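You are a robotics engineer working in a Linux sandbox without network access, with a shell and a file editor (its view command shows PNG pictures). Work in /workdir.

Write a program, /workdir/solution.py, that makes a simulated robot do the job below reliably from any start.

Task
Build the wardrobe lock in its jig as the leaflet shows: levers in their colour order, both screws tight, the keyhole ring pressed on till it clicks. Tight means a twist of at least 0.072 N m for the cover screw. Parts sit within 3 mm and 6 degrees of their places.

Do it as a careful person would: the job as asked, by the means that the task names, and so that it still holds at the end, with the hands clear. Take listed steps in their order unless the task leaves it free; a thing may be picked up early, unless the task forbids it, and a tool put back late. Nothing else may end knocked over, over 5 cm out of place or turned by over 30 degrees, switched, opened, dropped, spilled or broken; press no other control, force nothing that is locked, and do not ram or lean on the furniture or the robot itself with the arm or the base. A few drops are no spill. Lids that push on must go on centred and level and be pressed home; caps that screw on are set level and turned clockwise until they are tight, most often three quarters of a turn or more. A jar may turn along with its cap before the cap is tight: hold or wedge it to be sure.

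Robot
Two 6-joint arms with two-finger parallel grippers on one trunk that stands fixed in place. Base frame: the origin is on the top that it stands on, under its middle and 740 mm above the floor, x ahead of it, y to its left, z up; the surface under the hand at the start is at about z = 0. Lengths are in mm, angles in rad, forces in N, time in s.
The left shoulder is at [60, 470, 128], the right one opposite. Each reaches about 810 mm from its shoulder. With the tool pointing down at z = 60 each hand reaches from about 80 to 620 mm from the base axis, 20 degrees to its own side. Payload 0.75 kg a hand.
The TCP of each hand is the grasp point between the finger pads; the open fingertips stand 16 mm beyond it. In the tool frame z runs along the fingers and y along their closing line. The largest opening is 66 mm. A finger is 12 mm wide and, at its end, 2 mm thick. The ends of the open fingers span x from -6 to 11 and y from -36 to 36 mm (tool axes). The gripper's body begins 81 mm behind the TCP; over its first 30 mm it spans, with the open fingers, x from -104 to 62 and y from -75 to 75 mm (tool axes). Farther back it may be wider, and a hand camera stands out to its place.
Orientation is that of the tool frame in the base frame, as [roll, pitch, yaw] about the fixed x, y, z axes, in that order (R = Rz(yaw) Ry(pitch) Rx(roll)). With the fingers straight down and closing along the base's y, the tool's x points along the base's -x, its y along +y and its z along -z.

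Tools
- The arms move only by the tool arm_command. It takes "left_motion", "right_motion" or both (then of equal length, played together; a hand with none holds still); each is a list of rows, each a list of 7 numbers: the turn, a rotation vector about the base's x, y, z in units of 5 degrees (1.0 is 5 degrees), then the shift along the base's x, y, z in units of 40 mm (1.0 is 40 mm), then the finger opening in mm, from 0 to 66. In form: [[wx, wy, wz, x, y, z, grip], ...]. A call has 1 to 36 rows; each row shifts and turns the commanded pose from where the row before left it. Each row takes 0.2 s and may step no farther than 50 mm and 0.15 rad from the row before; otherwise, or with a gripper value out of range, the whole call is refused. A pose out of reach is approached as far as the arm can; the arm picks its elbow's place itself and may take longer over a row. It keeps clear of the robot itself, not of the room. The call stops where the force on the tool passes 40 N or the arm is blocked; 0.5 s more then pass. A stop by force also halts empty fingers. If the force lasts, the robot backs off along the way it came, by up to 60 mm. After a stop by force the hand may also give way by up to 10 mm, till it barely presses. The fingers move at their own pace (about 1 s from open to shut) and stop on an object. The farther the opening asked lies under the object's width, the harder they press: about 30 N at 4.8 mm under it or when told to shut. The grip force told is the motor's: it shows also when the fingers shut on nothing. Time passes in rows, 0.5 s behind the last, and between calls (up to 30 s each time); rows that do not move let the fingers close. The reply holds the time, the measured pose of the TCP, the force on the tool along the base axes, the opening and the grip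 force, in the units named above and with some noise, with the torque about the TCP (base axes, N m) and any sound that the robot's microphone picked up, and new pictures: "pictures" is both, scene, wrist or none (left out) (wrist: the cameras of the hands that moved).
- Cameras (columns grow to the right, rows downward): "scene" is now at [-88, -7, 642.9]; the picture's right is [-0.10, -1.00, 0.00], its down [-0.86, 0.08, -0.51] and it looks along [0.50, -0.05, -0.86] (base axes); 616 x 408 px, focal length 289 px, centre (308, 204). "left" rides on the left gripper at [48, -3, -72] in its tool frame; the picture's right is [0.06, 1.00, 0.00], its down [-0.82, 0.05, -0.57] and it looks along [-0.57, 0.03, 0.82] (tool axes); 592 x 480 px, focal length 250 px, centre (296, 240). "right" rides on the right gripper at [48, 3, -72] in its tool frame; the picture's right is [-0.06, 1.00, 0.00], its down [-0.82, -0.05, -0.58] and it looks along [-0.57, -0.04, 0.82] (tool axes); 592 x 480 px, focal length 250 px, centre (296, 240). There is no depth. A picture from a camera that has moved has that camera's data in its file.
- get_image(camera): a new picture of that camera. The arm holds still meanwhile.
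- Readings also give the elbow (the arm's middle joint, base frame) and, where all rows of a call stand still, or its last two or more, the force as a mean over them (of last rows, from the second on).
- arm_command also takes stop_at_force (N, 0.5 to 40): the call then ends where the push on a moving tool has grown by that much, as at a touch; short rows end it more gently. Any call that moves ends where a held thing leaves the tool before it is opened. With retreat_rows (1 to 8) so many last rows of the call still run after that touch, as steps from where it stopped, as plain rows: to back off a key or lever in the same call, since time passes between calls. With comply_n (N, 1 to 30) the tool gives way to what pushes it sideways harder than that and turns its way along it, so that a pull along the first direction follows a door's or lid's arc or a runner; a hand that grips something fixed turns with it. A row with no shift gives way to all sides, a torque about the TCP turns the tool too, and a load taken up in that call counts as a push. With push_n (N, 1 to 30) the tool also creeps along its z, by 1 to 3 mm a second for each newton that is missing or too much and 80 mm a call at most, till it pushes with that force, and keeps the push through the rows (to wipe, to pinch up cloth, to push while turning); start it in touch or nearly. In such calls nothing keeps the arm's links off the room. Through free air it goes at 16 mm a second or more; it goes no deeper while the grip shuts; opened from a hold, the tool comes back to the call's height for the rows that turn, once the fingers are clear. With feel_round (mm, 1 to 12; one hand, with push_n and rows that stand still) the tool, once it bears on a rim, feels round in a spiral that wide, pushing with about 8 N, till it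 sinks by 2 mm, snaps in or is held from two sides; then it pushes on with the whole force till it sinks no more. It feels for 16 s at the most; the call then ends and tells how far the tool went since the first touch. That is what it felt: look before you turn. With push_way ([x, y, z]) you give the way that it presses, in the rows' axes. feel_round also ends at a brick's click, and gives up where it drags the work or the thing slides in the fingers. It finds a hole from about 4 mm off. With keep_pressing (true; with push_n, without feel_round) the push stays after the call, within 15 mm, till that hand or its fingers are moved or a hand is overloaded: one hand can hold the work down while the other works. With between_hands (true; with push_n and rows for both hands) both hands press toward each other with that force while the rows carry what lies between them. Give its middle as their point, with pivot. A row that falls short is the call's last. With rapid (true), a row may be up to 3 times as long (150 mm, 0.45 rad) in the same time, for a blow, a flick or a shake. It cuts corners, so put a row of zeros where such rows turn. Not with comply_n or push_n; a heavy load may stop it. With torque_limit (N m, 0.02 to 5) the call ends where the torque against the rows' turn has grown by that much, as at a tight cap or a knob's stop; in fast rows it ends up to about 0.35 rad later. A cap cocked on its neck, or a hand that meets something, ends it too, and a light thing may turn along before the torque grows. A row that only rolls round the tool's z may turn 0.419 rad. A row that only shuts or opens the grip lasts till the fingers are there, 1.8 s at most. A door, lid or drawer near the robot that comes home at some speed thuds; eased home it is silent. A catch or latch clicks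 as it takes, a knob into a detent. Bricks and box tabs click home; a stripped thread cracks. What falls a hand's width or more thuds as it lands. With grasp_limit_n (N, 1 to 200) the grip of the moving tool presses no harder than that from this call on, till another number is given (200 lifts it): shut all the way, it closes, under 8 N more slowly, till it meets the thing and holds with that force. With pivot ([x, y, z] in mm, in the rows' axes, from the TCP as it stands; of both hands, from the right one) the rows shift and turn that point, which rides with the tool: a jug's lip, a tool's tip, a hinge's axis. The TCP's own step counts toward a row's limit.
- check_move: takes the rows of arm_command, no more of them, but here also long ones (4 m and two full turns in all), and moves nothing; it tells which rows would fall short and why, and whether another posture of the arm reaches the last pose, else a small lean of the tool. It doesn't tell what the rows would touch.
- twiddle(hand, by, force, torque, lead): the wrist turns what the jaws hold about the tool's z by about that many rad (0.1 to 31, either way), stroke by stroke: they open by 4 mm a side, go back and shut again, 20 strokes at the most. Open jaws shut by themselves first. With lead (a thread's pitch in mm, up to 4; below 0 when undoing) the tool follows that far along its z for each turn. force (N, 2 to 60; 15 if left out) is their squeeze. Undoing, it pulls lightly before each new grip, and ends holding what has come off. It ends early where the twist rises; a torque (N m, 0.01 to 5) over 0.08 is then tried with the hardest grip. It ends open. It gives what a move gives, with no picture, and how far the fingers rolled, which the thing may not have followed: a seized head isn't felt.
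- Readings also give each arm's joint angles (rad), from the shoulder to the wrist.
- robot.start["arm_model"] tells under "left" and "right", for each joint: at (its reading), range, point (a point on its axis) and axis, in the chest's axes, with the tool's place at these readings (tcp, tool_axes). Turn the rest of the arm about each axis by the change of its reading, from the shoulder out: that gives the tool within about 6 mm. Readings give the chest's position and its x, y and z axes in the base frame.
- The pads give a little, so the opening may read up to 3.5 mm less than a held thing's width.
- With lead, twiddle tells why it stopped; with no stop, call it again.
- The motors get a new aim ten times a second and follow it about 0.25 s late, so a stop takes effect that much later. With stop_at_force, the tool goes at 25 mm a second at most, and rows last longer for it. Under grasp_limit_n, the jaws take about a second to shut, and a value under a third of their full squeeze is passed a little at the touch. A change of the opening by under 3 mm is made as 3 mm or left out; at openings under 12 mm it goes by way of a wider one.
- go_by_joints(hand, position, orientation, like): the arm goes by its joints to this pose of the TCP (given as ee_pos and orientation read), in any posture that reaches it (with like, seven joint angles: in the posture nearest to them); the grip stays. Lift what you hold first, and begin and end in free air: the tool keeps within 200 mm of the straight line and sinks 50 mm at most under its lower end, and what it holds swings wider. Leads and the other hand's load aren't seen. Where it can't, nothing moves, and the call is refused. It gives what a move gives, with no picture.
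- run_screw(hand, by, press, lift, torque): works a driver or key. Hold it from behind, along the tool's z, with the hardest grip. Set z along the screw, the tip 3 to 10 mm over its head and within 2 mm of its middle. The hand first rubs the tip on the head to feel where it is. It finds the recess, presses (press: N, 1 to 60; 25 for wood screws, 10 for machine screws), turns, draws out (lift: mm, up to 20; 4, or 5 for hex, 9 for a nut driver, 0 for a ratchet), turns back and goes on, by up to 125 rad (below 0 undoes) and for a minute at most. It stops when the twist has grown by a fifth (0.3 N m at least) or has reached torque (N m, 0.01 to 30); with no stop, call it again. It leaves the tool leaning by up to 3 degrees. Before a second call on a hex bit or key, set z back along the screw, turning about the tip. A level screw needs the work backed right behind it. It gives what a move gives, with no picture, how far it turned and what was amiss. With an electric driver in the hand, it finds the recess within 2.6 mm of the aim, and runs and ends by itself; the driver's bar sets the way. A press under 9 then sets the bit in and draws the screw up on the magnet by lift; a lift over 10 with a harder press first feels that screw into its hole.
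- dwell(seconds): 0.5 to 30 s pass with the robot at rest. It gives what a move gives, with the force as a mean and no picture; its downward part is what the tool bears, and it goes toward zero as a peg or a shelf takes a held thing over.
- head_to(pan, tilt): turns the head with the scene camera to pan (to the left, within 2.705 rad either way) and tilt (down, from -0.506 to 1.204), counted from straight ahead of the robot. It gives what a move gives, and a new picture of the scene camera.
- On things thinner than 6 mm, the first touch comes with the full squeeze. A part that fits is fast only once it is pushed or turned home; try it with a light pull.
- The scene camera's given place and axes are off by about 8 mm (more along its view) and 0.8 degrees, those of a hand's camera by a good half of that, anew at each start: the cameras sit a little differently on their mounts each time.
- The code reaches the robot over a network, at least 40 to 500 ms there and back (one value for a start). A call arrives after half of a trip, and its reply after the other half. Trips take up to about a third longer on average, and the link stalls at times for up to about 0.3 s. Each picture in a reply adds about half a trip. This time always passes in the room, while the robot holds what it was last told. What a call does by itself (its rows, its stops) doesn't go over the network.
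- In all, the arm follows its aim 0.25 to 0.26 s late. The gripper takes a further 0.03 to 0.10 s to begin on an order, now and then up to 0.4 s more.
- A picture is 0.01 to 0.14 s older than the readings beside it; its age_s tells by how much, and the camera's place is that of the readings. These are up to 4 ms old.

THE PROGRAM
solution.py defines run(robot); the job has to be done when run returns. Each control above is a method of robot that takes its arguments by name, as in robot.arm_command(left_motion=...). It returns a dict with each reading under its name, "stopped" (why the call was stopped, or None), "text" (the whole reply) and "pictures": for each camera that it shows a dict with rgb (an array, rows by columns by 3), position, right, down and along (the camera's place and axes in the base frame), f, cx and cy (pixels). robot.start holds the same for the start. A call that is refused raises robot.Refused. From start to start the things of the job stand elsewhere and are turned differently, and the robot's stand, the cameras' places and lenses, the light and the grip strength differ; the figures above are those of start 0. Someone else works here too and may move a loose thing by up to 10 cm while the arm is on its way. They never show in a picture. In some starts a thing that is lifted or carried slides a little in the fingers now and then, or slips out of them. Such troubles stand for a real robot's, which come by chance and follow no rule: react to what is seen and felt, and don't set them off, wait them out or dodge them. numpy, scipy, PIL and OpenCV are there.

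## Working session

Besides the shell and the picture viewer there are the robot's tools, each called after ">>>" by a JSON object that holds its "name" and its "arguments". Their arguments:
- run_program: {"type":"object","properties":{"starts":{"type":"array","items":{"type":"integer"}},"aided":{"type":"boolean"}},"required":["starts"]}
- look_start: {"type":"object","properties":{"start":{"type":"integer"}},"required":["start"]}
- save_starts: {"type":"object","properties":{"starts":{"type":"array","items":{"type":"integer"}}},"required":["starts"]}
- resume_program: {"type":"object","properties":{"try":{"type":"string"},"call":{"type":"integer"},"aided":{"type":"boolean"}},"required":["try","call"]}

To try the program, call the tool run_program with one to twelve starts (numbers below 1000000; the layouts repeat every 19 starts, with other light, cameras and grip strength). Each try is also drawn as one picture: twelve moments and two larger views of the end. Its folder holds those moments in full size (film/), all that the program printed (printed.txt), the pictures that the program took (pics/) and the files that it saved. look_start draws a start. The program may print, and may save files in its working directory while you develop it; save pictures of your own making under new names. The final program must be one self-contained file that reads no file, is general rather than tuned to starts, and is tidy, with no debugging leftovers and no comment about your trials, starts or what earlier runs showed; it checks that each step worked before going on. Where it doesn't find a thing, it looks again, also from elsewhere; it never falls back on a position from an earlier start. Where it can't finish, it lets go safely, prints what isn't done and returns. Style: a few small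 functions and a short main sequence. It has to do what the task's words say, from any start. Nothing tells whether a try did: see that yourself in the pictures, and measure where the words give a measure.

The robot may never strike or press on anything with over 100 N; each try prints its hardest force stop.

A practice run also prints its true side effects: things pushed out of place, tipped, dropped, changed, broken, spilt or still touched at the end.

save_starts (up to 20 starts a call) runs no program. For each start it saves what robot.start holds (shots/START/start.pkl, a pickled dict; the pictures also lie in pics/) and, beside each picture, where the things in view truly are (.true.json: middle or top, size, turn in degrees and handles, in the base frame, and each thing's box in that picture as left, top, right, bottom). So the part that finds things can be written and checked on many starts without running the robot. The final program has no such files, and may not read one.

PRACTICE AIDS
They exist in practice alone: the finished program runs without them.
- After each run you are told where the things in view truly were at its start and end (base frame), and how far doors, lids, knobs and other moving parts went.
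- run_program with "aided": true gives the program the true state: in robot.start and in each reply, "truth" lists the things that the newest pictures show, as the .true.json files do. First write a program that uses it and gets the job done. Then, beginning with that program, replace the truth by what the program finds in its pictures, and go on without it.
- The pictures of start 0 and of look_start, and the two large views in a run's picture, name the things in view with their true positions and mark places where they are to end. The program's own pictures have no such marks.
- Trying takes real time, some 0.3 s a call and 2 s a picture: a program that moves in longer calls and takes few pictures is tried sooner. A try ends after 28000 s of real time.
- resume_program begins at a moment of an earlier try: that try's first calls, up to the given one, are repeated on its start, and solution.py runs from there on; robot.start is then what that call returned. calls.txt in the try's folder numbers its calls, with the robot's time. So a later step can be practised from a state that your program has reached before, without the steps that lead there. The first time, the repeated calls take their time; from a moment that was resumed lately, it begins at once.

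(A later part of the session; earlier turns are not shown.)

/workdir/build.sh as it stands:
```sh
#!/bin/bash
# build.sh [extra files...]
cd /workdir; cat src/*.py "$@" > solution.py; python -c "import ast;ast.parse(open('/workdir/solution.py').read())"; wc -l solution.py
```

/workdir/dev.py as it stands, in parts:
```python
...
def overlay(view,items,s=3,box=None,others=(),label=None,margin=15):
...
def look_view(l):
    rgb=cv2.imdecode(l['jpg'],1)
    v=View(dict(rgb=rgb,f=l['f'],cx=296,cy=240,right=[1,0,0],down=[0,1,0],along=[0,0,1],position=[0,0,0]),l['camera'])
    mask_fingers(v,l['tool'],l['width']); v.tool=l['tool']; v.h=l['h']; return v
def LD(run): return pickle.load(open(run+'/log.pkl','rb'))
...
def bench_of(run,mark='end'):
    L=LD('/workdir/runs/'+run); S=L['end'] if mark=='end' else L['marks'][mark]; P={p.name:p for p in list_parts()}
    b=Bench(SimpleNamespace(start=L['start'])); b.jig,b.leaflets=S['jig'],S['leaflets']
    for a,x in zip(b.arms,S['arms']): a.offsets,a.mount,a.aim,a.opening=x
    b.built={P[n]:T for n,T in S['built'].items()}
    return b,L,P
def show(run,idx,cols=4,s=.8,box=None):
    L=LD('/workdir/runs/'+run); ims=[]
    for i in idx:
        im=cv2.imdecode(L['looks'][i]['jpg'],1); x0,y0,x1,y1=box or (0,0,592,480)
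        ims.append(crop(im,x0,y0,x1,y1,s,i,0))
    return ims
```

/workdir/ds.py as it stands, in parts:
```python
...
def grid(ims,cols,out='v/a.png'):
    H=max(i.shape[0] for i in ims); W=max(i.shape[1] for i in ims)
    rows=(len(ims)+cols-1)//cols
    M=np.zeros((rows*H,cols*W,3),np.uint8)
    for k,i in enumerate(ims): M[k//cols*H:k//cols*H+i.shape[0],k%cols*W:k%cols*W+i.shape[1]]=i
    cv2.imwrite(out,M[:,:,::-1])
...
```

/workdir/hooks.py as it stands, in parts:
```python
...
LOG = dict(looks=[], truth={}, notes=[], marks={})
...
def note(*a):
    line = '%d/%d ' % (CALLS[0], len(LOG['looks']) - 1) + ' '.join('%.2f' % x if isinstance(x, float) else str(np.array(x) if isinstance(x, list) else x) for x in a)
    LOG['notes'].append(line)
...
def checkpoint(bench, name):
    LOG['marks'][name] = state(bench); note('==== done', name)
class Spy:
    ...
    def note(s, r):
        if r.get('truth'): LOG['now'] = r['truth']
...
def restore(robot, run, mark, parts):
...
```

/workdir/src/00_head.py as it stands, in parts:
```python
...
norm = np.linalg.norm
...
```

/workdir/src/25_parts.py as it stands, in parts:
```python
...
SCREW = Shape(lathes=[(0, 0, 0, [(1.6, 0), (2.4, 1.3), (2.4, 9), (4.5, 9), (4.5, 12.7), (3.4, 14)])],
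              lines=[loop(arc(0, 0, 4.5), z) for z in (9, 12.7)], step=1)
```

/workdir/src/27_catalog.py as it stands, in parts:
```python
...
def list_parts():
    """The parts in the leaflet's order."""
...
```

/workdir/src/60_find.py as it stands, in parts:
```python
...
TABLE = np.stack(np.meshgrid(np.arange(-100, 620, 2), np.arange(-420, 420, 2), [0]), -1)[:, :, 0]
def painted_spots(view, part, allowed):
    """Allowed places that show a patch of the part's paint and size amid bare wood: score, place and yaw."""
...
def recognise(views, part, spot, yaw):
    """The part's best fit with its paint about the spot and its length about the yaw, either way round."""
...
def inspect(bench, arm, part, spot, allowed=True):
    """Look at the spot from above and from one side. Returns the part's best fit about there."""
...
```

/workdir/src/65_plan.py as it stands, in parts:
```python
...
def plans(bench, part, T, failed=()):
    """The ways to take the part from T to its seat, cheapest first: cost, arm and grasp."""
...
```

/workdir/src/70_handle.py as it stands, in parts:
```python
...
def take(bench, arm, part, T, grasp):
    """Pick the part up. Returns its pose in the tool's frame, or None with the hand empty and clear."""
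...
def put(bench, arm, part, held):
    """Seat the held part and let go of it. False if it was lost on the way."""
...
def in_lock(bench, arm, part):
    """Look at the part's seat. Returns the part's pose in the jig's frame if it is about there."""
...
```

```bash
cd /workdir && cat src/45_arm.py src/50_bench.py src/55_calibrate.py
```

```text
# ---------------------------------------------------------------- the arms

LOW = np.array([-0.9, -0.3, 0.5, -1.4, 0.3, -2.93])
HIGH = np.array([2.3, 1.12, 2.9, 1.4, 2.05, 2.93])
WIND_UP = np.array([0.012, 0, 0, 0.015, 0, 0.015])  # loads the joints that hardly turn on the way down
SLACK = np.array([0.005, 0.028, 0.018, 0.008, 0.011, 0.008])  # what friction swallows when a joint turns back
OPEN = 66


def within_reach(q):
    return bool((q > LOW).all() and (q < HIGH).all())


def raised(T, z):
    return shift(z=z) @ T


class Arm:
    """One arm. Joint angles are as the motors read them; poses are true ones, once calibrated."""

    def __init__(self, robot, hand):
        self.robot, self.hand, self.reply = robot, hand, robot.start
        self.chain, self.offsets, self.opening = Chain(robot.start, hand), np.zeros(6), OPEN
        self.aim, self.picture = self.read, robot.start["pictures"][hand]
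        self.mount = inv(self.tool) @ View(self.picture).camera
        self.home = self.joints(shift(380, -420 * self.chain.sense, 230) @ DOWN)

    @property
    def read(self):
        R = Rotation.from_euler("xyz", self.reply[self.hand + "_orientation"]).as_matrix()
        return self.chain.joints(pose(self.reply[self.hand + "_ee_pos"], R))

    @property
    def tool(self):
        return self.tool_at(self.read)

    @property
    def width(self):
        return self.reply[self.hand + "_width"]

    def tool_at(self, q):
        return self.chain.tool(q + self.offsets)

    def joints(self, T):
        return self.chain.joints(T) - self.offsets

    def rows(self, q, count=None):
        """Rows that take the aim to the joint angles q."""
        def steps(n):
            poses = [self.chain.tool(between) for between in np.linspace(self.aim, q, n + 1)]
            return np.array([np.r_[to_twist(b @ inv(a))[3:] / rad(5), (b - a)[:3, 3] / 40]
                             for a, b in zip(poses, poses[1:])])
        longest = norm(steps(6).reshape(6, 2, 3), axis=2).max(0)
        rows = steps(max(count or 1, int(6 * (longest / (1.55, 0.9)).max()) + 1))
        self.aim = np.array(q)
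        return [[*row, self.opening] for row in rows.tolist()]

    def rest(self, count=1):
        return [[0.0] * 6 + [self.opening]] * count

    def send(self, rows, **options):
        """Play the rows. False if they were cut short; the aim is then where the arm stands."""
        for first in range(0, len(rows), 36):
            self.reply = self.robot.arm_command(**{self.hand + "_motion": rows[first:first + 36]}, **options)
            if self.reply["stopped"] or "out of reach" in self.reply["text"]:
                self.aim = self.read
                return False
        return True

    def use(self, tool, **options):
        """Call one of the robot's own routines, which leave the aim where the arm stands."""
        self.reply = getattr(self.robot, tool)(hand=self.hand, **options)
        self.aim = self.read
        return self.reply

    def grip(self, opening):
        self.opening = float(np.clip(opening, 0, OPEN))
        self.send(self.rest(2))

    def look(self):
        self.picture = self.robot.get_image(camera=self.hand)["pictures"][self.hand]
        return self.view()

    def view(self):
        view = View(self.picture, self.tool @ self.mount)
        mask_fingers(view, self.tool, self.width)
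        return view

    def descent(self, T, rise):
        """Rows that come down on T from above, with every joint loaded the way it will go on."""
        top, middle, end = (self.joints(raised(T, z)) for z in (rise, 0.55 * rise, 0))
        wound = top + WIND_UP * np.where(middle > end - 1e-6, 1, -1)
        return self.rows(wound, 2) + self.rest() + self.rows(middle, 2) + self.rows(end, 4)

    def settle(self, T, points=(TIP,), tolerance=0.5, rise=32):
        """Come down on T again and again until the points (in the tool's frame) are on their places."""
        for attempt in range(10):
            if not self.send(self.descent(T, rise)):
                return False
            miss = apply(self.tool, points) - apply(T, points)
            if norm(miss[:, :2], axis=1).max() < tolerance * (1 + 0.1 * attempt) and -2 < miss[0, 2] < 4:
                break
            self.aim += (self.read - self.aim) * max(1 / (attempt + 1.4), 0.35)
        note('  settle', attempt + 1, miss[0])  #D
        return True

    def lower(self, T, overrun=8):
        """Go straight down to T, pressing lightly if need be. Returns the height that is left."""
        below = 0
        rows = self.rows(self.joints(T), int((self.tool[2, 3] - T[2, 3]) / 4) + 1)
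        while self.send(rows) and below < overrun and (left := self.tool[2, 3] - T[2, 3]) > 0.8:
            below += np.clip(left, 1.5, 4)
            rows = self.rows(self.joints(raised(T, -below)))
        return self.tool[2, 3] - T[2, 3]

    def slack(self, share):
        """The lead of the aim that takes up so much of the joints' friction on the way up."""
        way = np.tanh((self.joints(raised(self.tool, 10)) - self.read) / 0.003)
        return share * SLACK * way + (1 - way ** 2) * (self.aim - self.read)

    def rest_on_friction(self):
        """Stop pulling downward, so that a jolt does not let the hand sink."""
        self.send(self.rows(self.read + self.slack(0.5)))

    def lift(self, height=32):
        """Go straight up, taking up the joints' slack first."""
        tool, lead, rows = self.tool, self.slack(1), []
        for z in np.linspace(0, height, 5):
            rows += self.rows(np.clip(self.joints(raised(tool, z)) + lead, LOW - 0.1, HIGH + 0.08))
        return self.send(rows)


# ---------------------------------------------------------------- the bench and the ways over it

TRAVEL_HEIGHT = 105
JIG_TOP = 12
APPROACH, RELEASE = 9, 4  # how much wider than a part the fingers open to take it and to let it go
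RELAY = 8  # the cost of setting a part down on its way
# Balls round the hand in the tool's frame: x, y, z, radius.
BODY = np.array([(-86, 0, -99, 24), (-86, 0, -125, 24), (-50, 0, -110, 28), (46, 0, -80, 20), (0, 0, -112, 32),
                 (0, 58, -99, 22), (0, -58, -99, 22), (0, 0, -150, 40), (0, 0, -200, 45),
                 (0, 35, -50, 26), (0, -35, -50, 26), (3, 30, 5, 10), (3, -30, 5, 10)])


class Bench:
    """What is known of the workplace."""

    def __init__(self, robot):
        self.robot, self.arms = robot, [Arm(robot, hand) for hand in ("right", "left")]
        self.jig, self.views, self.dice = None, [], np.random.default_rng(0)
        self.built = {}  # the parts in the lock, with their poses in the jig's frame
        self.leaflets = np.array([(1e4, 0.0)])  # points along the feet of the leaflets, which lean back

    def solids(self, jig=None):
        """The shapes and poses of the jig and of the parts in it."""
        jig = self.jig if jig is None else jig
        return [(JIG, jig)] + [(part.shape, jig @ T) for part, T in self.built.items()]

    def before_leaflets(self, spots):
        nearest = np.abs(self.leaflets[:, 1] - spots[..., 1:2].astype("f4")).argmin(-1)
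        return spots[..., 0] < self.leaflets[nearest, 0] + 5

    def room(self, arm, q):
        """How far the arm stays from the leaflets, the mast, its own stand and the things on the table."""
        places, _, tool = arm.chain.frames(q + arm.offsets)
        x, y, z = np.vstack([apply(tool, BODY[:, :3]), np.linspace(places[3], places[2], 4)]).T
        radius = np.r_[BODY[:, 3], [40] * 4]
        ahead = (self.leaflets[:, :1] + 0.35 * z - x).clip(0) * 0.94
        leaflet = np.sqrt(ahead ** 2 + (self.leaflets[:, 1:] - y) ** 2 + (z - 270).clip(0) ** 2).min(0)
        mast = np.hypot(x, y) - np.where(z < 75, 45, 25)
        stand = np.maximum(np.hypot(x - places[0, 0], y - places[0, 1]) - 100, z - 170)
        table = np.where(np.r_[BODY[:, 2] < -60, [True] * 4], z - 22, 1e3)
        return (np.min([leaflet, mast, stand, table], 0) - radius).min()

    def aloft(self, arm, q):
        """Joint angles over q with the fingertips at the height of travel."""
        tool = arm.tool_at(q)
        tool = raised(tool, max(0, TRAVEL_HEIGHT - apply(tool, TIP)[2]))
        inward = unit((arm.chain.shoulder - tool[:3, 3]) * (1, 1, 0))
        for step in (0, 10, -10, 20, -20, 35, -35, 50, -50):
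            if within_reach(above := arm.joints(pose(step * inward) @ tool)):
                return above
        return np.clip(arm.joints(tool), LOW, HIGH)

    def way(self, arm, q):
        """Joint waypoints to q at the height of travel, round the leaflets and the mast."""
        start, end = self.aloft(arm, arm.aim), self.aloft(arm, q)
        inner = arm.joints(shift(270, -200 * arm.chain.sense, 170) @ DOWN)
        middle = self.aloft(arm, (start + end) / 2)
        corners = [np.r_[inner[:5], roll] for roll in (start[5], end[5])]
        enough = min(25, self.room(arm, start) - 3, self.room(arm, end) - 3)
        for via in ([middle], corners[:1], corners[1:], corners):
            way = [start, *via, end]
            if all(self.room(arm, between) > enough for a, b in zip(way, way[1:]) for between in np.linspace(a, b, 9)):
                break
        return way

    def clear(self, but=None):
        """Send the arms home, all but one."""
        for arm in self.arms:
            if arm is not but and np.abs(arm.aim - arm.home).max() > 0.15:
                arm.send(sum((arm.rows(q) for q in self.way(arm, arm.home)), []))

    def go(self, arm, T):
        """Travel to T and come down on it. False if the move was cut short."""
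        self.clear(but=arm)
        top = arm.joints(raised(T, 32))
        near = norm(arm.tool[:2, 3] - T[:2, 3]) < 12 and np.abs(top - arm.aim)[3:].max() < 0.25
        rows = sum((arm.rows(q) for q in ([] if near else self.way(arm, top))), [])
        if not arm.send(rows + arm.descent(T, 32) + arm.rest()):
            return False
        arm.aim = arm.read
        return True

    def strain(self, arm, T, rise=32):
        """A cost for working at T: infinite if the arm cannot, high if it is cramped there."""
        low, high = arm.joints(T), arm.joints(raised(T, rise))
        if not (within_reach(low) and within_reach(high)):
            return np.inf
        room = self.room(arm, low)
        stretch = max(0, 0.95 - high[2]) ** 2 * 8 + max(0, -0.1 - high[1]) * 6 + 0.03 * low[5] ** 2
        return np.inf if room < 0 else stretch + 6 * np.exp(-room / 10)

    def viewpoints(self, arm, target, distance):
        """Tool poses that show the target clear of the fingers, each with a cost."""
        ray = arm.mount[:3, :3] @ unit(np.array([0, -0.42, 1]))
        for yaw in range(-180, 180, 15):
            for pitch in (-25, -11, 5, 20, 35):
                T = turn("z", yaw) @ turn("y", -pitch) @ DOWN
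                T[:3, 3] = target - T[:3, :3] @ (arm.mount[:3, 3] + ray * distance)
                if apply(T, TIP)[2] > 54 and np.isfinite(cost := self.strain(arm, T)):
                    yield cost + 4 * (1 + T[2, :3] @ ray), T


# ---------------------------------------------------------------- getting to know the bench

class Unfinished(Exception):
    """The job cannot be taken further."""


def read_scene(bench):
    """Find the jig's middle and the leaflets' feet in a picture from the head."""
    for pan, tilt in ((0, 1.0), (0.3, 0.9), (-0.3, 1.1)):
        view = View(bench.robot.head_to(pan=pan, tilt=tilt)["pictures"]["scene"])
        grid = np.stack(np.meshgrid(np.arange(0, 720, 3), np.arange(-480, 480, 3), [0], indexing="ij"), -1)[:, :, 0]
        warmth = view.sample(view.tint, view.project(grid))[..., 0]
        near = (grid[..., 0] < 450) & (np.abs(grid[..., 1]) < 300)
        warmth -= np.percentile(warmth[near], 60)
        blue = cv2.blur(-warmth.clip(-1, 0), (53, 31)) * near
        if blue.max() > 0.4:
            middle = grid[blue > 0.95 * blue.max()].mean(0)
            pale = (warmth < -0.22) & (grid[..., 0] > middle[0] + 110)
            pale = cv2.morphologyEx(pale.astype("u1"), cv2.MORPH_CLOSE, np.ones((3, 3)))
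            pale = cv2.morphologyEx(pale, cv2.MORPH_OPEN, np.ones((9, 51)))
            feet = grid[pale.argmax(0), np.arange(grid.shape[1]), :2][pale.any(0)]
            bench.leaflets = np.vstack([bench.leaflets, feet[::4]])
            return shift(*middle[:2], JIG_TOP)
    raise Unfinished("the jig was not found")


def adjust(bench, sightings, guess):
    """Fit the jig's pose and each arm's joint offsets and camera mount to the sightings of the jig."""
    about = pose(TIP)
    sigma = np.r_[spread(30, 0.3, 0.05, 8), np.tile(np.r_[0.015, 0.012, 0.012, [0.04] * 3, spread(0.3, 0.3, 0.2, 0.2)], 2)]

    def assume(x):
        x = x * sigma
        bench.jig = guess @ from_twist(x[:6])
        for arm, own in zip(bench.arms, x[6:].reshape(2, 12)):
            arm.offsets, arm.mount = own[:6], about @ from_twist(own[6:]) @ inv(about) @ arm.mount_by_fingers

    def misfit(x):
        assume(x)
        return np.concatenate([weight @ to_twist(inv(bench.jig) @ arm.tool_at(q) @ arm.mount @ seen)
                               for arm, q, seen, weight in sightings] + [x])

    assume(least_squares(misfit, np.zeros(len(sigma)), loss="soft_l1", f_scale=2, ftol=1e-3).x)


def sight_jig(bench, view, first):
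    """The jig's fit in the view. An arm's first sighting is sought widely."""
    fit = locate([view], JIG, [bench.jig @ turn("z", a) for a in (-2, 0, 2)], 16, spread(8, 8, 3, 3), heights=(-6, 0, 6))
    if first:
        turned = [bench.jig @ turn("z", a) for a in range(0, 360, 5)]
        fit = locate([view], JIG, turned, 60, spread(12, 12, 5, 5), keep=6)
    for _ in range(3 if first else int(fit.score < 0.7)):
        leaning = [fit.T @ turn("x", a) @ turn("y", b) for a in (-4, 0, 4) for b in (-4, 0, 4)]
        fit = max(fit, locate([view], JIG, leaning, 16, spread(8, 8, 3, 3), heights=(-8, 0, 8)), key=lambda f: f.score)
    return fit


def calibrate(bench):
    """Look at the jig from several sides with each hand. This places the jig and corrects the arms."""
    rough = bench.jig = read_scene(bench)
    sightings, guess = [], None
    for arm in bench.arms:
        arm.mount_by_fingers = arm.mount
    for arm in bench.arms:
        nominal, mounts, taken, good = arm.mount, [], [], 0
        choices = [c for d in (185, 230) for c in bench.viewpoints(arm, bench.jig[:3, 3], d) if c[0] < 2.5]
        while good < 6:
            if len(taken) == 12 or not choices:
                raise Unfinished(f"the {arm.hand} hand's camera could not make out the jig")
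            def novelty(choice):
                q = arm.joints(choice[1])
                return min([norm((q - other) * (3, 2, 2, 2.5, 2.5, 1)) for other in taken], default=0) - 0.4 * choice[0]
            bench.go(arm, max(choices, key=novelty)[1])
            taken.append(arm.read)
            arm.look()
            mounts.append(find_mount(arm.picture, nominal, arm.width))
            arm.mount = arm.mount_by_fingers = max(mounts, key=lambda mount: mount[1])[0]
            view = arm.view()
            fit = sight_jig(bench, view, first=good == 0)
            if fit.score > 0.58 and fit.count > 100:
                covariance = inv(fit.information + 1e-3 * np.eye(6)) + np.diag(spread(0.15, 0.15, 0.05, 0.05) ** 2)
                sightings.append((arm, arm.read, inv(view.camera) @ fit.T, np.linalg.cholesky(inv(covariance)).T))
                guess = shift(*fit.T[:2, 3], JIG_TOP) @ turn("z", yaw_of(fit.T)) if guess is None else guess
                adjust(bench, sightings, guess)
                good += 1
    bench.leaflets += (bench.jig - rough)[:2, 3].clip(-20, 20)


def survey(bench, distance=300):
    """Take pictures until the whole table in front of the robot has been seen."""
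    spots = np.stack(np.meshgrid(np.arange(-40, 560, 20), np.arange(-340, 370, 20), [0]), -1).reshape(-1, 3)
    spots = spots[bench.before_leaflets(spots) & (norm(spots, axis=1) > 70)]
    bench.views = []
    for arm in bench.arms:
        bench.clear(but=arm)
        arm.grip(OPEN)
        own = spots[spots[:, 1] * arm.chain.sense < 15]
        probe, choices = arm.view(), []
        for target in own[bench.dice.choice(len(own), 14)]:
            for cost, T in sorted(bench.viewpoints(arm, target, distance), key=lambda choice: choice[0])[:12]:
                probe.camera = T @ arm.mount
                seen = probe.sees(own) & (norm(own - probe.eye, axis=1) < 1.3 * min(distance, probe.eye[2]))
                choices.append((seen, T))
        unseen = np.ones(len(own), bool)
        for _ in range(8):
            seen, T = max(choices, key=lambda choice: (choice[0] & unseen).sum())
            if (seen & unseen).sum() < 3:
                break
            bench.go(arm, T)
            bench.views.append(arm.look())
            unseen &= ~seen
```

```bash
cd /workdir && cat src/60_find.py src/65_plan.py src/70_handle.py; cat dev.py ds.py
```

```text
# ---------------------------------------------------------------- finding the parts

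TABLE = np.stack(np.meshgrid(np.arange(-100, 620, 2), np.arange(-420, 420, 2), [0]), -1)[:, :, 0]


def painted_spots(view, part, allowed):
    """Allowed places that show a patch of the part's paint and size amid bare wood: score, place and yaw."""
    spots = TABLE + (0, 0, np.mean(part.levels) + apply(part.rests[0], part.middle)[2])
    pixels = view.project(spots)
    like = view.likeness(part.paint, spots).astype("f4")
    known = view.sample(view.free, pixels, cv2.INTER_NEAREST) * allowed
    other = np.where(known, (norm(view.sample(view.contrast, pixels)[..., :2], axis=2) / 0.25).clip(0, 1), 0.3)
    line = np.arange(-(part.size[0] // 4) - 7, part.size[0] // 4 + 8) * 2
    cells, scores = np.stack(np.meshgrid(line, line, [0]), -1)[:, :, 0], []
    for yaw in range(0, 180, 10 if part.size[0] > 50 else 30):
        outside = norm((np.abs(apply(turn("z", -yaw), cells))[..., :2] + 3 - np.array(part.size) / 2).clip(0), axis=2) - 3
        patch, band = outside < 0, (outside > 4) & (outside < 10)
        scores.append(cv2.filter2D(like, -1, patch / patch.sum()) * (1 - cv2.filter2D(other.astype("f4"), -1, band / band.sum())) ** 2)
    score = np.max(scores, 0) * allowed * np.minimum(1, 330 / norm(spots - view.eye, axis=2)) ** 2
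    peaks = (score > 0.02) & (score == cv2.dilate(score, np.ones((9, 9))))
    return list(zip(score[peaks], spots[peaks], np.argmax(scores, 0)[peaks] * 180 / len(scores)))


def judge(views, part, fit):
    """Add to a fit how sure it is to be the part, from its edges and its paint."""
    patch, fit.belief = apply(fit.T, part.patch), 0.0
    for view in views:
        if (shown := view.sees(patch)).sum() > 2:
            paint = view.likeness(part.paint, patch[None])[0, shown].mean()
            fit.belief = max(fit.belief, fit.score * min(1, paint / 0.35) ** 0.5 * np.mean(shown) ** 0.2)
    return fit


def recognise(views, part, spot, yaw):
    """The part's best fit with its paint about the spot and its length about the yaw, either way round."""
    sigma = spread(3, 2, 1, 8) if part.round else spread(4, 4, 3, 3)
    fits = []
    for rest in part.rests:
        middle = apply(rest, part.middle)
        yaws = [0] if part.round and tilt_of(rest) < 1 else np.arange(0, 360, 15 if part.round else 5)
        yaws = [a for a in yaws if part.size[0] < 50 or abs((a - yaw + 90) % 180 - 90) < 23]
        for level in part.levels:
            place = pose(views[0].on_plane(views[0].project(spot), level + middle[2]))
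            guesses = [place @ turn("z", a) @ pose(-middle) @ rest for a in yaws]
            fits.append(locate(views, part.shape, guesses, 4 + 0.2 * part.size[0], sigma))
    fit, about = max(fits, key=lambda fit: fit.merit), pose(part.middle)
    for _ in range(2 if part.leans else 0):
        leaning = [fit.T @ about @ lean @ inv(about) for lean in part.leans]
        other = locate(views, part.shape, leaning, 5, sigma, heights=(-4, 0, 4), keep=4)
        if other.merit < fit.merit + 0.01:
            break
        fit = other
    return judge(views, part, fit)


def candidates(part, views, allowed):
    """Fits of the part at the likeliest places in the views, the most convincing first."""
    spots = sorted(((*spot, view) for view in views for spot in painted_spots(view, part, allowed)), key=lambda s: -s[0])
    doubtful = []
    for score, spot, yaw, view in spots[:25]:
        fit = recognise([view], part, spot, yaw)
        if fit.belief > part.plain + 0.18:
            yield fit
        else:
            doubtful.append((fit.belief ** 3 * score, fit))
    yield from (fit for _, fit in sorted(doubtful, key=lambda pair: -pair[0]))


def inspect(bench, arm, part, spot, allowed=True):
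    """Look at the spot from above and from one side. Returns the part's best fit about there."""
    choices, views = list(bench.viewpoints(arm, spot, 150)), []
    arm.opening = OPEN

    def cost(choice):
        ray = unit(apply(choice[1], arm.mount[:3, 3]) - spot)
        apart = min([norm(ray - unit(view.eye - spot)) for view in views] + [0.55])
        return choice[0] - 4 * apart + 0.1 * norm(arm.joints(choice[1]) - arm.aim)
    while choices and len(views) < 2:
        bench.go(arm, min(choices, key=cost)[1])
        views.append(arm.look())
    near = allowed & (norm((TABLE - spot)[..., :2], axis=2) < 45)
    spots = sorted(painted_spots(views[0], part, near), key=lambda s: -s[0])[:3] if views else []
    fits = [recognise(views, part, place, yaw) for score, place, yaw in spots if score > 0.5 * spots[0][0]]
    return max(fits, key=lambda fit: fit.belief, default=judge([], part, Fit(pose(spot))))


def find(bench, part):
    """The pose of a loose part. The table is surveyed anew if the part is not where it was seen."""
    on_jig = (np.abs(apply(inv(bench.jig), TABLE))[..., :2] < (91, 53)).all(2)
    allowed = bench.before_leaflets(TABLE) & (norm(TABLE, axis=2) > 55) & ~on_jig
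    for attempt in range(4):
        if attempt:
            survey(bench, 330 - 30 * attempt)
        tried = []
        for guess in candidates(part, bench.views, allowed):
            spot = apply(guess.T, part.middle)
            if all(norm(spot - other) > 25 for other in tried):
                tried.append(spot)
                fit = inspect(bench, handiest(bench, part, guess.T), part, spot, allowed)
                note('inspect', part.name, guess.belief, fit.belief, err(part, fit.T))  #D
                if fit.belief > part.plain:
                    return fit.T
            if len(tried) > attempt + 1:
                break
    raise Unfinished(f"the {part.name} was not found")


# ---------------------------------------------------------------- choosing a grasp

def grasp_pose(part, yaw, pitch):
    """The tool's pose in the part's frame, turned about the part's axis and pitched about the closing line."""
    return pose(part.grip) @ turn("z", yaw) @ turn("y", pitch) @ DOWN @ pose((0, 0, part.depth) - TIP)


def grasps(part, T):
    """The ways to grip the part as it lies, each with a cost."""
    if not part.round:
        return [(grasp_pose(part, yaw, pitch), (pitch / 25) ** 2 + 1.5 * (yaw > 0) * (part.width == 19))
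                for yaw in (0, 180) for pitch in (0, -8, 8, -16, 16, -24, 24, -32, 32)]
    if tilt_of(T) < 30:
        return [(grasp_pose(part, yaw, pitch), (pitch / 25) ** 2)
                for yaw in range(0, 360, 15) for pitch in (0, -10, 10, -20, 20, -30, 30)]
    up = np.degrees(np.arctan2(T[2, 1], T[2, 0]))
    return [(grasp_pose(part, up + roll + 180 * (side < 0), side * pitch), (roll / 20) ** 2 + ((pitch - 42) / 15) ** 2 + 0.8 * (side < 0))
            for roll in (0, -12, 12, -24, 24) for side in (1, -1) for pitch in range(30, 76, 5)]


def clash(tool, part, solids, play):
    """How much higher the tool has to stay for the fingers, opened by play, to clear the solids."""
    points = apply(tool, np.vstack([finger_points(part.width + more) for more in (1.5, play)]))
    return max(0, *(shape.depth(apply(inv(T), points)) for shape, T in solids))


def seats(bench, part):
    return [bench.jig @ part.seat @ turn("z", yaw) for yaw in (range(0, 360, 15) if part.round else [0])]


def placing(bench, arm, part, grasp):
    """The cheapest way to seat the part that is held so: cost and the tool's pose."""
    best = np.inf, None
    for seat in seats(bench, part):
        tool = seat @ grasp
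        cost = bench.strain(arm, tool, 32 + part.entry)
        if cost < best[0]:
            cost += 0.3 * clash(tool, part, bench.solids(), RELEASE)
            best = min(best, (cost, tool), key=lambda pair: pair[0])
    return best


def plans(bench, part, T, failed=()):
    """The ways to take the part from T to its seat, cheapest first: cost, arm and grasp."""
    found, known = [], {}
    for arm in bench.arms:
        for grasp, cost in grasps(part, T):
            tool = T @ grasp
            cost += bench.strain(arm, tool, 55)
            if np.isfinite(cost):
                cost += 0.5 * clash(tool, part, bench.solids(), APPROACH)
                cost += sum(2 * np.exp(-(norm(np.cross(tool[:3, 1], other[:3, 1])) / 0.25) ** 2) for other in failed)
                key = arm, round(grasp[2, 0], 2) if part.round else grasp.tobytes()
                if key not in known:
                    known[key] = placing(bench, arm, part, grasp)[0]
                found.append((cost + min(known[key], RELAY), arm, grasp))
    return sorted(found, key=lambda plan: plan[0])


def handiest(bench, part, T):
    """The arm that is best placed to take the part."""
    ways = plans(bench, part, T)
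    return ways[0][1] if ways else min(bench.arms, key=lambda arm: norm(arm.chain.shoulder - T[:3, 3]))


# ---------------------------------------------------------------- taking and seating a part

def holding(arm, part):
    return -4.5 < arm.width - part.width < 3.5


def take(bench, arm, part, T, grasp):
    """Pick the part up. Returns its pose in the tool's frame, or None with the hand empty and clear."""
    arm.opening = min(OPEN, part.width + APPROACH)
    bench.go(arm, raised(T @ grasp, 26))
    view = arm.look()
    fit = judge([view], part, locate([view], part.shape, [T], 12, spread(4, 1, 1, 3)))
    note(' hover', fit.belief, fit.count, (fit.T - T)[:3, 3])  #D
    if fit.belief < part.plain - 0.12:
        return None
    tool = fit.T @ grasp
    if arm.settle(raised(tool, 15), tolerance=0.9) and (left := arm.lower(tool)) < part.depth + 0.5:
        arm.rest_on_friction()
        arm.grip(0)
        held = inv(arm.tool) @ fit.T
        note(' grip', left, arm.width, (inv(tool) @ arm.tool)[:3, 3])  #D
        if holding(arm, part):
            if arm.lift(40) and holding(arm, part):
                return shift(y=-apply(held, part.grip)[1]) @ held
            arm.grip(OPEN)
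            return None
        arm.grip(part.width + APPROACH)
    arm.lift(40)
    return None


def sight_lock(bench, view, hand=()):
    """The pose of the lock's frame in the view: by the jig, then the case, then the cover, as far as they are there."""
    fit = locate([view], JIG, [bench.jig], 5, spread(2, 1, 0.5, 1), bench.solids()[1:] + list(hand), keep=2)
    jig = lock = fit.T
    for part, T in bench.built.items():
        if part.shape in (CASE, COVER):
            others = [solid for solid in bench.solids(jig) if solid[0] is not part.shape] + list(hand)
            T = fit_edges([view], part.shape, jig @ T, spread(0.4, 0.2, 0.15, 0.3), others, (2, 1.5, 1, 1, 0.7, 0.7)).T
            lock = T @ inv(part.seat)
    return jig, lock


def sight_held(arm, view, part, held):
    """The fit of the part in the fingers, where it may have slid."""
    T, about = arm.tool @ held, arm.tool @ pose(apply(held, part.grip))
    fit = fit_edges([view], part.shape, T, [1.5, 0.7, 0.8, rad(1.5), rad(1.5), rad(3)], about=about)
    if fit.score < part.plain + 0.1:
        slid = [about @ shift(x, 0, z) @ turn("y", a) @ inv(about) @ T
                for x in (-3, 0, 3) for z in (-3, 0, 3) for a in range(-24, 25, 6)]
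        other = locate([view], part.shape, slid, 1.5, spread(1.5, 1.5, 4, 4), keep=5)
        fit = other if other.merit > fit.merit + 0.05 else fit
    return fit


def line_up(bench, arm, part, held, seat):
    """Bring the held part just over its seat. Returns its pose in hand and the tool's pose at the seat."""
    for attempt in range(4):
        view = arm.look()
        fit = sight_held(arm, view, part, held)
        note(' held', fit.score, fit.count, to_twist(inv(arm.tool @ held) @ fit.T) * [1, 1, 1, 57, 57, 57])  #D
        if not holding(arm, part):
            break
        held = inv(arm.tool) @ fit.T
        goal = sight_lock(bench, view, [(part.shape, fit.T)])[1] @ seat @ inv(held)
        keys = apply(held, part.keys)
        miss = apply(arm.tool, keys) - apply(goal, keys)
        note(' miss', miss.ravel())  #D
        if attempt and norm(miss[:, :2], axis=1).max() < part.play * (1 + 0.3 * attempt) or attempt == 3:
            return held, goal
        arm.settle(raised(goal, part.entry + 5), keys, tolerance=0.9 * part.play)
    return held, None


def put(bench, arm, part, held):
    """Seat the held part and let go of it. False if it was lost on the way."""
    tool = placing(bench, arm, part, inv(held))[1]
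    seat = inv(bench.jig) @ tool @ held
    seat = part.seat @ turn("z", yaw_of(seat) * part.round)
    bench.go(arm, raised(tool, part.entry + 12))
    for attempt in range(6):
        held, goal = line_up(bench, arm, part, held, seat)
        if goal is None:
            return False
        short = clash(goal, part, bench.solids(), RELEASE)
        left = arm.lower(raised(goal, short))
        note(' lower', short, left, (apply(arm.tool, apply(held, part.keys)) - apply(goal, apply(held, part.keys)))[:, :2].ravel(), arm.reply[arm.hand + '_contact_force'])  #D
        if left < 3:
            break
        arm.lift(20)
    arm.rest_on_friction()
    arm.grip(part.width + RELEASE)
    arm.lift(45)
    return True


def in_lock(bench, arm, part):
    """Look at the part's seat. Returns the part's pose in the jig's frame if it is about there."""
    arm.opening = OPEN
    choices = bench.viewpoints(arm, apply(bench.jig @ part.seat, part.middle), 150)
    bench.go(arm, min(choices, key=lambda choice: choice[0] + 0.2 * norm(arm.joints(choice[1]) - arm.aim))[1])
    view = arm.look()
    jig, lock = sight_lock(bench, view)
    fit = judge([view], part, locate([view], part.shape, [lock @ part.seat], 3, spread(1.5, 2, 2, 3), bench.solids(jig)))
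    note('seated', fit.score, fit.belief, to_twist(inv(lock @ part.seat) @ fit.T) * [1, 1, 1, 57, 57, 57], true(part))  #D
    return inv(jig) @ fit.T if fit.belief > part.plain - 0.1 else None


def install(bench, part):
    failed = []
    for attempt in range(6):
        T = find(bench, part)
        cost, arm, grasp = plans(bench, part, T, failed)[0]
        note(' plan', arm.hand, cost, np.degrees(np.arcsin(grasp[2, 0])))  #D
        held = take(bench, arm, part, T, grasp)
        if held is None:
            failed.append(T @ grasp)
        elif put(bench, arm, part, held) and (T := in_lock(bench, arm, part)) is not None:
            bench.built[part] = T
            return
        else:
            raise Unfinished('debug')
    raise Unfinished(f"the {part.name} could not be seated")
import glob,pickle,sys,json,time
for _f in sorted(glob.glob('/workdir/src/*.py')):
    exec(compile(open(_f).read(),_f,'exec'))
from ds import *
np.set_printoptions(precision=2,suppress=True,linewidth=160)
def overlay(view,items,s=3,box=None,others=(),label=None,margin=15):
    im=view.rgb; allp=[]
    for shape,T in items:
        P,t=visible_edges(view,shape,T,others)
        if len(P): allp.append(view.project(apply(T,P)))
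    allp=np.vstack(allp) if allp else np.array([[0,0],[591,479.]])
    if box is None:
        x0,y0=np.maximum(allp.min(0)-margin,0).astype(int); x1,y1=np.minimum(allp.max(0)+margin,im.shape[1::-1]).astype(int)
    else: x0,y0,x1,y1=box
    if s>20: s=s/max(x1-x0,y1-y0)
    c=crop(im,x0,y0,x1,y1,s,label,0,0.7)
    for u,v in allp:
        cv2.circle(c,(int((u-x0+.5)*s*16-8),int((v-y0+.5)*s*16-8)),12,(255,0,0),-1,cv2.LINE_AA,4)
    return c
def bundle(make,params,free,obs,iters=8,reaches=(3,2,1.5,1,1,.8,.7,.7),psig=1.0):
    """obs: list of [view,T]; refines params and poses"""
    p0=dict(params)
    for it in range(iters):
        reach=reaches[min(it,len(reaches)-1)]
        sh=make(params); eps=1e-4
        shs=[make({**params,k:params[k]+eps}) for k in free]
        n=len(free); H=np.eye(n)/psig**2; g=np.array([p0[k]-params[k] for k in free])/psig**2
        back=[];sc=[]
        for o in obs:
            view,T=o[:2]
            f=fit_edges([view],sh,T,spread(10,10,5,5),reaches=(reach,reach)); T=o[1]=f.T; sc.append(f.score)
            eye=apply(inv(T),view.eye); P,t=sh.edges(eye)
            keep=view.sees(apply(T,P))&(norm(np.cross(t,unit(P-eye)),axis=1)>.25)&~sh.hides(P,eye)
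            off,st,J=edge_terms(view,P[keep],t[keep],T,reach)
            K=[]
            for s2 in shs:
                P2,_=s2.edges(eye)
                K.append(((P2-P)[keep]/eps*J[:,:3]).sum(1) if len(P2)==len(P) else np.zeros(keep.sum()))
            K=np.array(K).T; w=st/(1+(off/(.6*reach))**2)**2
            A=J.T*w@J+np.diag(1/spread(10,10,5,5)**2); B=J.T*w@K
            H+=K.T*w@K-B.T@np.linalg.solve(A,B); g+=K.T@(w*off)-B.T@np.linalg.solve(A,J.T@(w*off))
            back.append((A,B,J.T@(w*off)))
        d=np.linalg.solve(H,g)
        for k,x in zip(free,d): params[k]+=x
        for o,(A,B,b) in zip(obs,back): o[1]=o[1]@from_twist(np.linalg.solve(A,b-B@d))
    print('scores',np.array(sc)); sd=np.sqrt(np.diag(inv(H)))
    print(', '.join(f'{k}={params[k]:.2f}({s:.2f})' for k,s in zip(free,sd)))
    return params
def rough_mask(view):
    g=cv2.GaussianBlur(view.rgb.astype('f4').max(2),(0,0),1)
    m=np.zeros(g.shape,'u1')
    cv2.fillPoly(m,[np.array([[0,215],[215,175],[222,215],[140,480],[0,480]]),np.array([[592,225],[365,180],[358,220],[440,480],[592,480]])],1)
    view.free=1-m
    return view
def multi(v,sh,T,r=8,n=1,sig=spread(8,6,3,4),reaches=(10,7,5,4,3,2,1.5,1.5),yaws=(0,)):
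    best=None
    for dx in np.linspace(-r,r,2*n+1):
      for dy in np.linspace(-r,r,2*n+1):
       for a in yaws:
        f=fit_edges([v],sh,shift(dx,dy,0)@T@turn('z',a),sig,reaches=reaches)
        if best is None or f.score>best.score: best=f
    return best
def V(r): return rough_mask(View(r['pictures'][r['h']]))
def toolT(r,h): return pose(r[h+'_ee_pos'],Rotation.from_euler('xyz',r[h+'_orientation']).as_matrix())
def nominal(r,h): return inv(toolT(r,h))@View(r['pictures'][h]).camera
def HV(r,mount,h=None,tool=None):
    h=h or r['h']; tool=toolT(r,h) if tool is None else tool
    v=View(r['pictures'][h],tool@mount); mask_fingers(v,tool,r[h+'_width']); return v
JIGS={0:(300,-80),1:(200,20),2:(250,-80),3:(250,-30),4:(200,20),5:(250,-30),6:(250,-30),7:(250,-30),8:(250,-130),9:(250,-30),10:(300,20),11:(300,20),12:(300,-80),13:(200,20),14:(200,20),15:(250,20),16:(300,-80),17:(250,-130),18:(250,20)}
RUNS=sorted(glob.glob('/workdir/runs/01[23]_start*'))
def look_view(l):
    rgb=cv2.imdecode(l['jpg'],1)
    v=View(dict(rgb=rgb,f=l['f'],cx=296,cy=240,right=[1,0,0],down=[0,1,0],along=[0,0,1],position=[0,0,0]),l['camera'])
    mask_fingers(v,l['tool'],l['width']); v.tool=l['tool']; v.h=l['h']; return v
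def LD(run): return pickle.load(open(run+'/log.pkl','rb'))
def note(*a): pass
def err(*a): pass
def true(*a): pass
def bench_of(run,mark='end'):
    L=LD('/workdir/runs/'+run); S=L['end'] if mark=='end' else L['marks'][mark]; P={p.name:p for p in list_parts()}
    b=Bench(SimpleNamespace(start=L['start'])); b.jig,b.leaflets=S['jig'],S['leaflets']
    for a,x in zip(b.arms,S['arms']): a.offsets,a.mount,a.aim,a.opening=x
    b.built={P[n]:T for n,T in S['built'].items()}
    return b,L,P
def show(run,idx,cols=4,s=.8,box=None):
    L=LD('/workdir/runs/'+run); ims=[]
    for i in idx:
        im=cv2.imdecode(L['looks'][i]['jpg'],1); x0,y0,x1,y1=box or (0,0,592,480)
        ims.append(crop(im,x0,y0,x1,y1,s,i,0))
    return ims
import pickle,numpy as np,cv2
def load(run):
    return pickle.load(open(f'runs/{run}/log.pkl','rb'))
def img(r): return r['pictures'][r['h']]['rgb']
def grid(ims,cols,out='v/a.png'):
    H=max(i.shape[0] for i in ims); W=max(i.shape[1] for i in ims)
    rows=(len(ims)+cols-1)//cols
    M=np.zeros((rows*H,cols*W,3),np.uint8)
    for k,i in enumerate(ims): M[k//cols*H:k//cols*H+i.shape[0],k%cols*W:k%cols*W+i.shape[1]]=i
    cv2.imwrite(out,M[:,:,::-1])
def crop(im,x0,y0,x1,y1,s,label=None,ticks=20,gamma=0.75):
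    c=cv2.resize(im[y0:y1,x0:x1],None,fx=s,fy=s,interpolation=cv2.INTER_CUBIC)
    c=(255*(c/255.)**gamma).astype(np.uint8)
    if ticks:
        for x in range(-(-x0//ticks)*ticks,x1,ticks):
            X=int((x-x0+.5)*s); cv2.line(c,(X,0),(X,6),(0,255,255),1); cv2.putText(c,str(x),(X-10,16),0,0.33,(0,255,255),1)
        for y in range(-(-y0//ticks)*ticks,y1,ticks):
            Y=int((y-y0+.5)*s); cv2.line(c,(0,Y),(6,Y),(0,255,255),1); cv2.putText(c,str(y),(8,Y+3),0,0.33,(0,255,255),1)
    if label is not None: cv2.putText(c,str(label),(35,35),0,0.6,(255,255,0),2)
    return c
def camT(p):
    T=np.eye(4); T[:3,:3]=np.array([p['right'],p['down'],p['along']]).T; T[:3,3]=p['position']; return T
def rect(im,Tco,f,z,x0,x1,y0,y1,s,step=10,label=None):
    # Tco: object->camera ; output x right, y up
    xs=x0+(np.arange(int((x1-x0)*s))+.5)/s; ys=y1-(np.arange(int((y1-y0)*s))+.5)/s
    X,Y=np.meshgrid(xs,ys); P=np.stack([X,Y,X*0+z],-1)@Tco[:3,:3].T+Tco[:3,3]
    u=P[...,0]/P[...,2]*f+im.shape[1]/2-.5; v=P[...,1]/P[...,2]*f+im.shape[0]/2-.5
    c=cv2.remap(im,u.astype('f4'),v.astype('f4'),cv2.INTER_CUBIC)
    c=(255*(c/255.)**0.75).astype(np.uint8)
    if step:
      for x in range(-(-x0//step)*step,x1,step):
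        cv2.putText(c,str(x),(int((x-x0)*s)-8,12),0,0.35,(0,255,255),1)
        for y in range(-(-y0//step)*step,y1,step):
            cv2.circle(c,(int((x-x0)*s),int((y1-y)*s)),1,(255,0,255),-1)
      for y in range(-(-y0//step)*step,y1,step): cv2.putText(c,str(y),(0,int((y1-y)*s)+4),0,0.35,(0,255,255),1)
    if label is not None: cv2.putText(c,str(label),(35,35),0,0.6,(255,255,0),2)
    return c
def T4(p,yaw=0):
    a=np.radians(yaw); T=np.eye(4); T[:2,:2]=[[np.cos(a),-np.sin(a)],[np.sin(a),np.cos(a)]]; T[:3,3]=p; return T
```

```bash
cd /workdir && ls runs | tail -8; cat runs/017_start4/notes.txt; ls runs/017_start4; tail -5 runs/017_start4/calls.txt
```

```text
013_start6
013_start8
014_start3
014_start4
015_start3
015_start4
016_start4
017_start4
444/19 ==== done survey
448/21 inspect first screw 0.66 0.37 [-23.5  -5.    9.3]
452/23 inspect first screw 0.78 0.58 [ 3.3 -0.3 -0.6]
452/23  plan left 15.81 75.00
454/24  hover 0.63 78 [-0.7  0.  -0.1]
455/24   settle 1 [-0.7  0.   0.4]
459/24  grip 0.46 7.80 [ 0.5 -0.1 -0.4]
460/24 ==== done taken
calls.txt
film
film.png
log.pkl
notes.txt
pics
printed.txt
solution.py
456 1198.1 s arm_command
457 1199.2 s arm_command
458 1200.2 s arm_command
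459 1201.6 s arm_command
460 1203.4 s arm_command
```

View /workdir/start0/pics/000_scene.png

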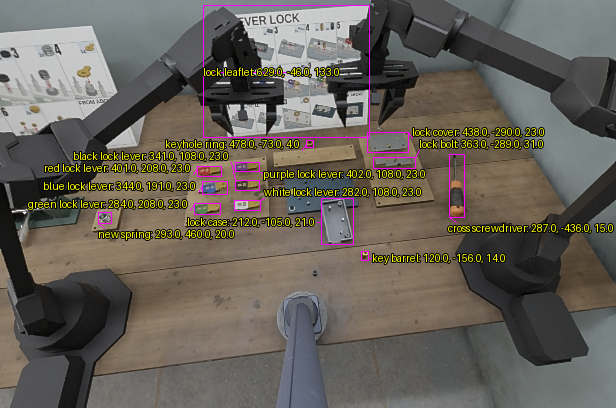

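```bash
cd /workdir && cat > exp.py <<'EOF'


def run(robot):
    parts = list_parts()
    bench = restore(robot, '017_start4', 'survey', parts); LOG['bench'] = bench
    part = parts[11]
    arm = bench.arms[1]
    fit = inspect(bench, arm, part, np.array([285., 120, 4]))
    T = fit.T; note('found', fit.belief, T[:3, 3], T[:3, 2])
    cost, arm, grasp = plans(bench, part, T)[0]
    note(' plan', arm.hand, cost, np.degrees(np.arcsin(grasp[2, 0])))
    held = take(bench, arm, part, T, grasp)
    checkpoint(bench, 'taken'); LOG['held'] = held
    put(bench, arm, part, held)
    in_lock(bench, arm, part); checkpoint(bench, 'put')
EOF
./build.sh exp.py hooks.py
```

```text
1335 solution.py
```

>>> {"name": "resume_program", "arguments": {"try": "017_start4", "call": 444, "aided": true}}

```text
start 4: the program ran to its end; ended at 1189 s after 13 calls; force stops 0; side effects: none; picture: runs/018_start4/film.png
truly, at the start (base frame, mm): lock case middle [90.0, -142.0, 21.0], turned 14.0 degrees; lock bolt middle [227.0, -188.0, 21.0], turned -83.0 degrees; guide sleeve middle [73.0, 222.0, 9.0], turned 141.0 degrees; key barrel middle [276.0, -42.0, 14.0], turned 150.0 degrees; red lock lever middle [301.0, 308.0, 23.0], turned -90.0 degrees; white lock lever middle [182.0, 208.0, 23.0], turned -90.0 degrees; blue lock lever middle [240.0, 308.0, 23.0], turned -90.0 degrees; purple lock lever middle [301.0, 223.0, 23.0], turned -92.0 degrees; green lock lever middle [182.0, 302.0, 23.0], turned -86.0 degrees; black lock lever middle [241.0, 208.0, 23.0], turned -90.0 degrees; lock cover middle [338.0, -190.0, 23.0], turned -90.0 degrees; cover screw middle [360.0, 75.0, 4.0], turned -166.0 degrees; cover screw middle [282.0, 120.0, 4.0], turned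 -22.0 degrees; keyhole ring middle [280.0, 11.0, 4.0], turned -79.0 degrees; lock leaflet middle [503.0, 42.0, 133.0], turned -86.0 degrees; cross screwdriver middle [336.0, -294.0, 15.0], turned 3.0 degrees
truly, at the end (base frame, mm): lock case middle [204.0, 20.0, 27.0], turned -90.0 degrees; lock bolt middle [214.0, 33.0, 24.0], turned -90.0 degrees; key barrel middle [187.0, 20.0, 29.0], turned 104.0 degrees; lock cover middle [202.0, 20.0, 34.0], turned -89.0 degrees; cover screw middle [360.0, 75.0, 4.0], turned -166.0 degrees; cover screw middle [282.0, 120.0, 4.0], turned -22.0 degrees; keyhole ring middle [280.0, 11.0, 4.0], turned -79.0 degrees; cross screwdriver middle [336.0, -294.0, 15.0], turned 3.0 degrees; lock leaflet middle [503.0, 42.0, 133.0], turned -86.0 degrees; new spring middle [193.0, 560.0, 20.0], turned -90.0 degrees
 ~~~~~~~~~~~~~~~~~~~~~~^^^
    raise LinAlgError('%d-dimensional array given. Array must be '
            'at least two-dimensional' % a.ndim)
numpy.linalg.LinAlgError: 0-dimensional array given. Array must be at least two-dimensional

cpu 1 looks 13 calls 457
```

```bash
cd /workdir && cat runs/018_start4/notes.txt; python - <<'EOF'
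from dev import *
L=LD('runs/018_start4'); n=len(L['looks'])
grid(show('018_start4',range(n-3,n),s=.9),3)
EOF
```

```text
448/11 found 0.36 [255.6 141.   11.8] [-0.   1.   0.3]
448/11  plan left 1.15 40.00
450/12  hover 0.34 66 [-1.  -7.5 -0. ]
452/12   settle 2 [ 0.4 -0.8 -0.1]
455/12  grip -1.05 0.00 [ 0.3 -0.1  1.6]
457/12 ==== done taken
```

View /workdir/v/a.png

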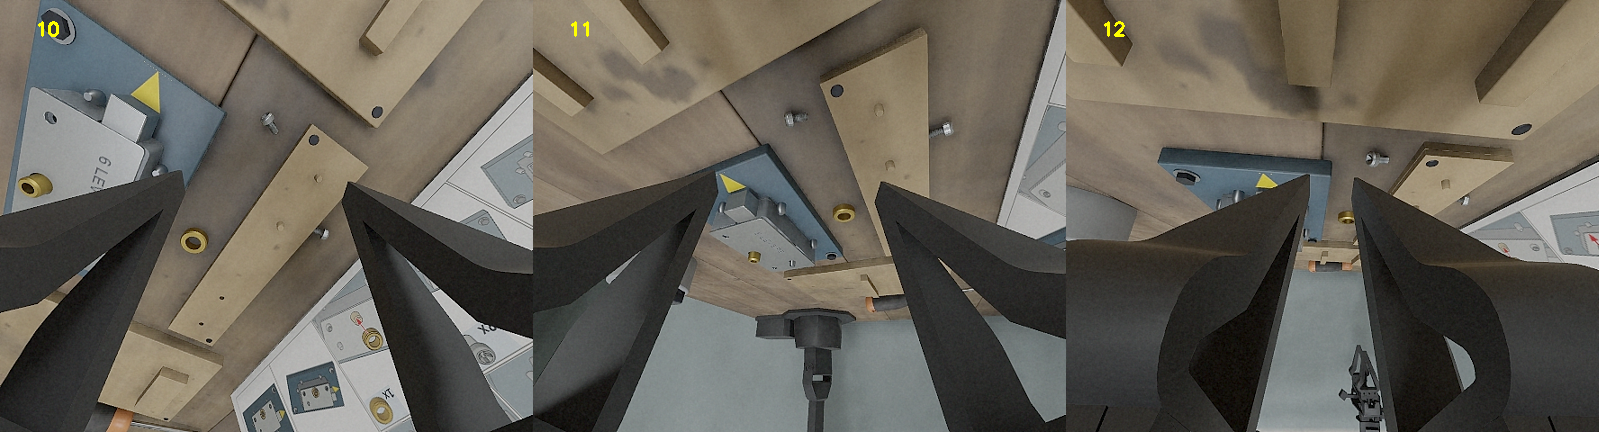

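```bash
cd /workdir && python - <<'EOF'
from dev import *
b,L,P=bench_of('018_start4'); part=P['first screw']
vs=[look_view(L['looks'][i]) for i in (10,11)]
spot=np.array([285.,120,4])
near=norm((TABLE-spot)[...,:2],axis=2)<45
sp=sorted(painted_spots(vs[0],part,near),key=lambda s:-s[0])[:6]
for s in sp:
    f=recognise(vs,part,s[1],s[2]); print(s,f.score,f.belief,f.T[:3,3],f.T[:3,2])
f=recognise(vs,part,spot+(3,0,0),0); print(f.score,f.belief,f.T[:3,3],f.T[:3,2])
grid([overlay(v,[(SCREW,f.T)],s=400) for v in vs+[look_view(L['looks'][12])]],3)
EOF
```

```text
(np.float64(0.257343053817749), array([296.  ,  84.  ,   8.97]), np.float64(90.0)) 0.274494665926074 0.274494665926074 [293.24  81.78   1.51] [ 0.94 -0.22  0.26]
(np.float64(0.25428953766822815), array([262.  , 146.  ,   8.97]), np.float64(0.0)) 0.35517812258153975 0.35517812258153975 [255.64 141.03  11.76] [-0.02  0.97  0.26]
(np.float64(0.24243247509002686), array([260.  , 132.  ,   8.97]), np.float64(0.0)) 0.26734529632020426 0.26734529632020426 [264.17 131.29   2.33] [-0.97  0.02  0.26]
(np.float64(0.20825056731700897), array([288.  , 146.  ,   8.97]), np.float64(0.0)) 0.2645989853300376 0.2635472326678084 [282.08 141.23  10.53] [0.01 0.97 0.26]
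(np.float64(0.19481129944324493), array([280.  , 124.  ,   8.97]), np.float64(120.0)) 0.5810842023479227 0.5810842023479227 [290.08 117.73   1.85] [-0.92  0.3   0.26]
(np.float64(0.1928795576095581), array([308.  , 144.  ,   8.97]), np.float64(150.0)) 0.2905497501809806 0.26228529755862906 [311.56 142.24  12.85] [0.   0.97 0.26]
0.5607419712261784 0.5607419712261784 [289.73 117.15   1.91] [-0.87  0.41  0.26]
```

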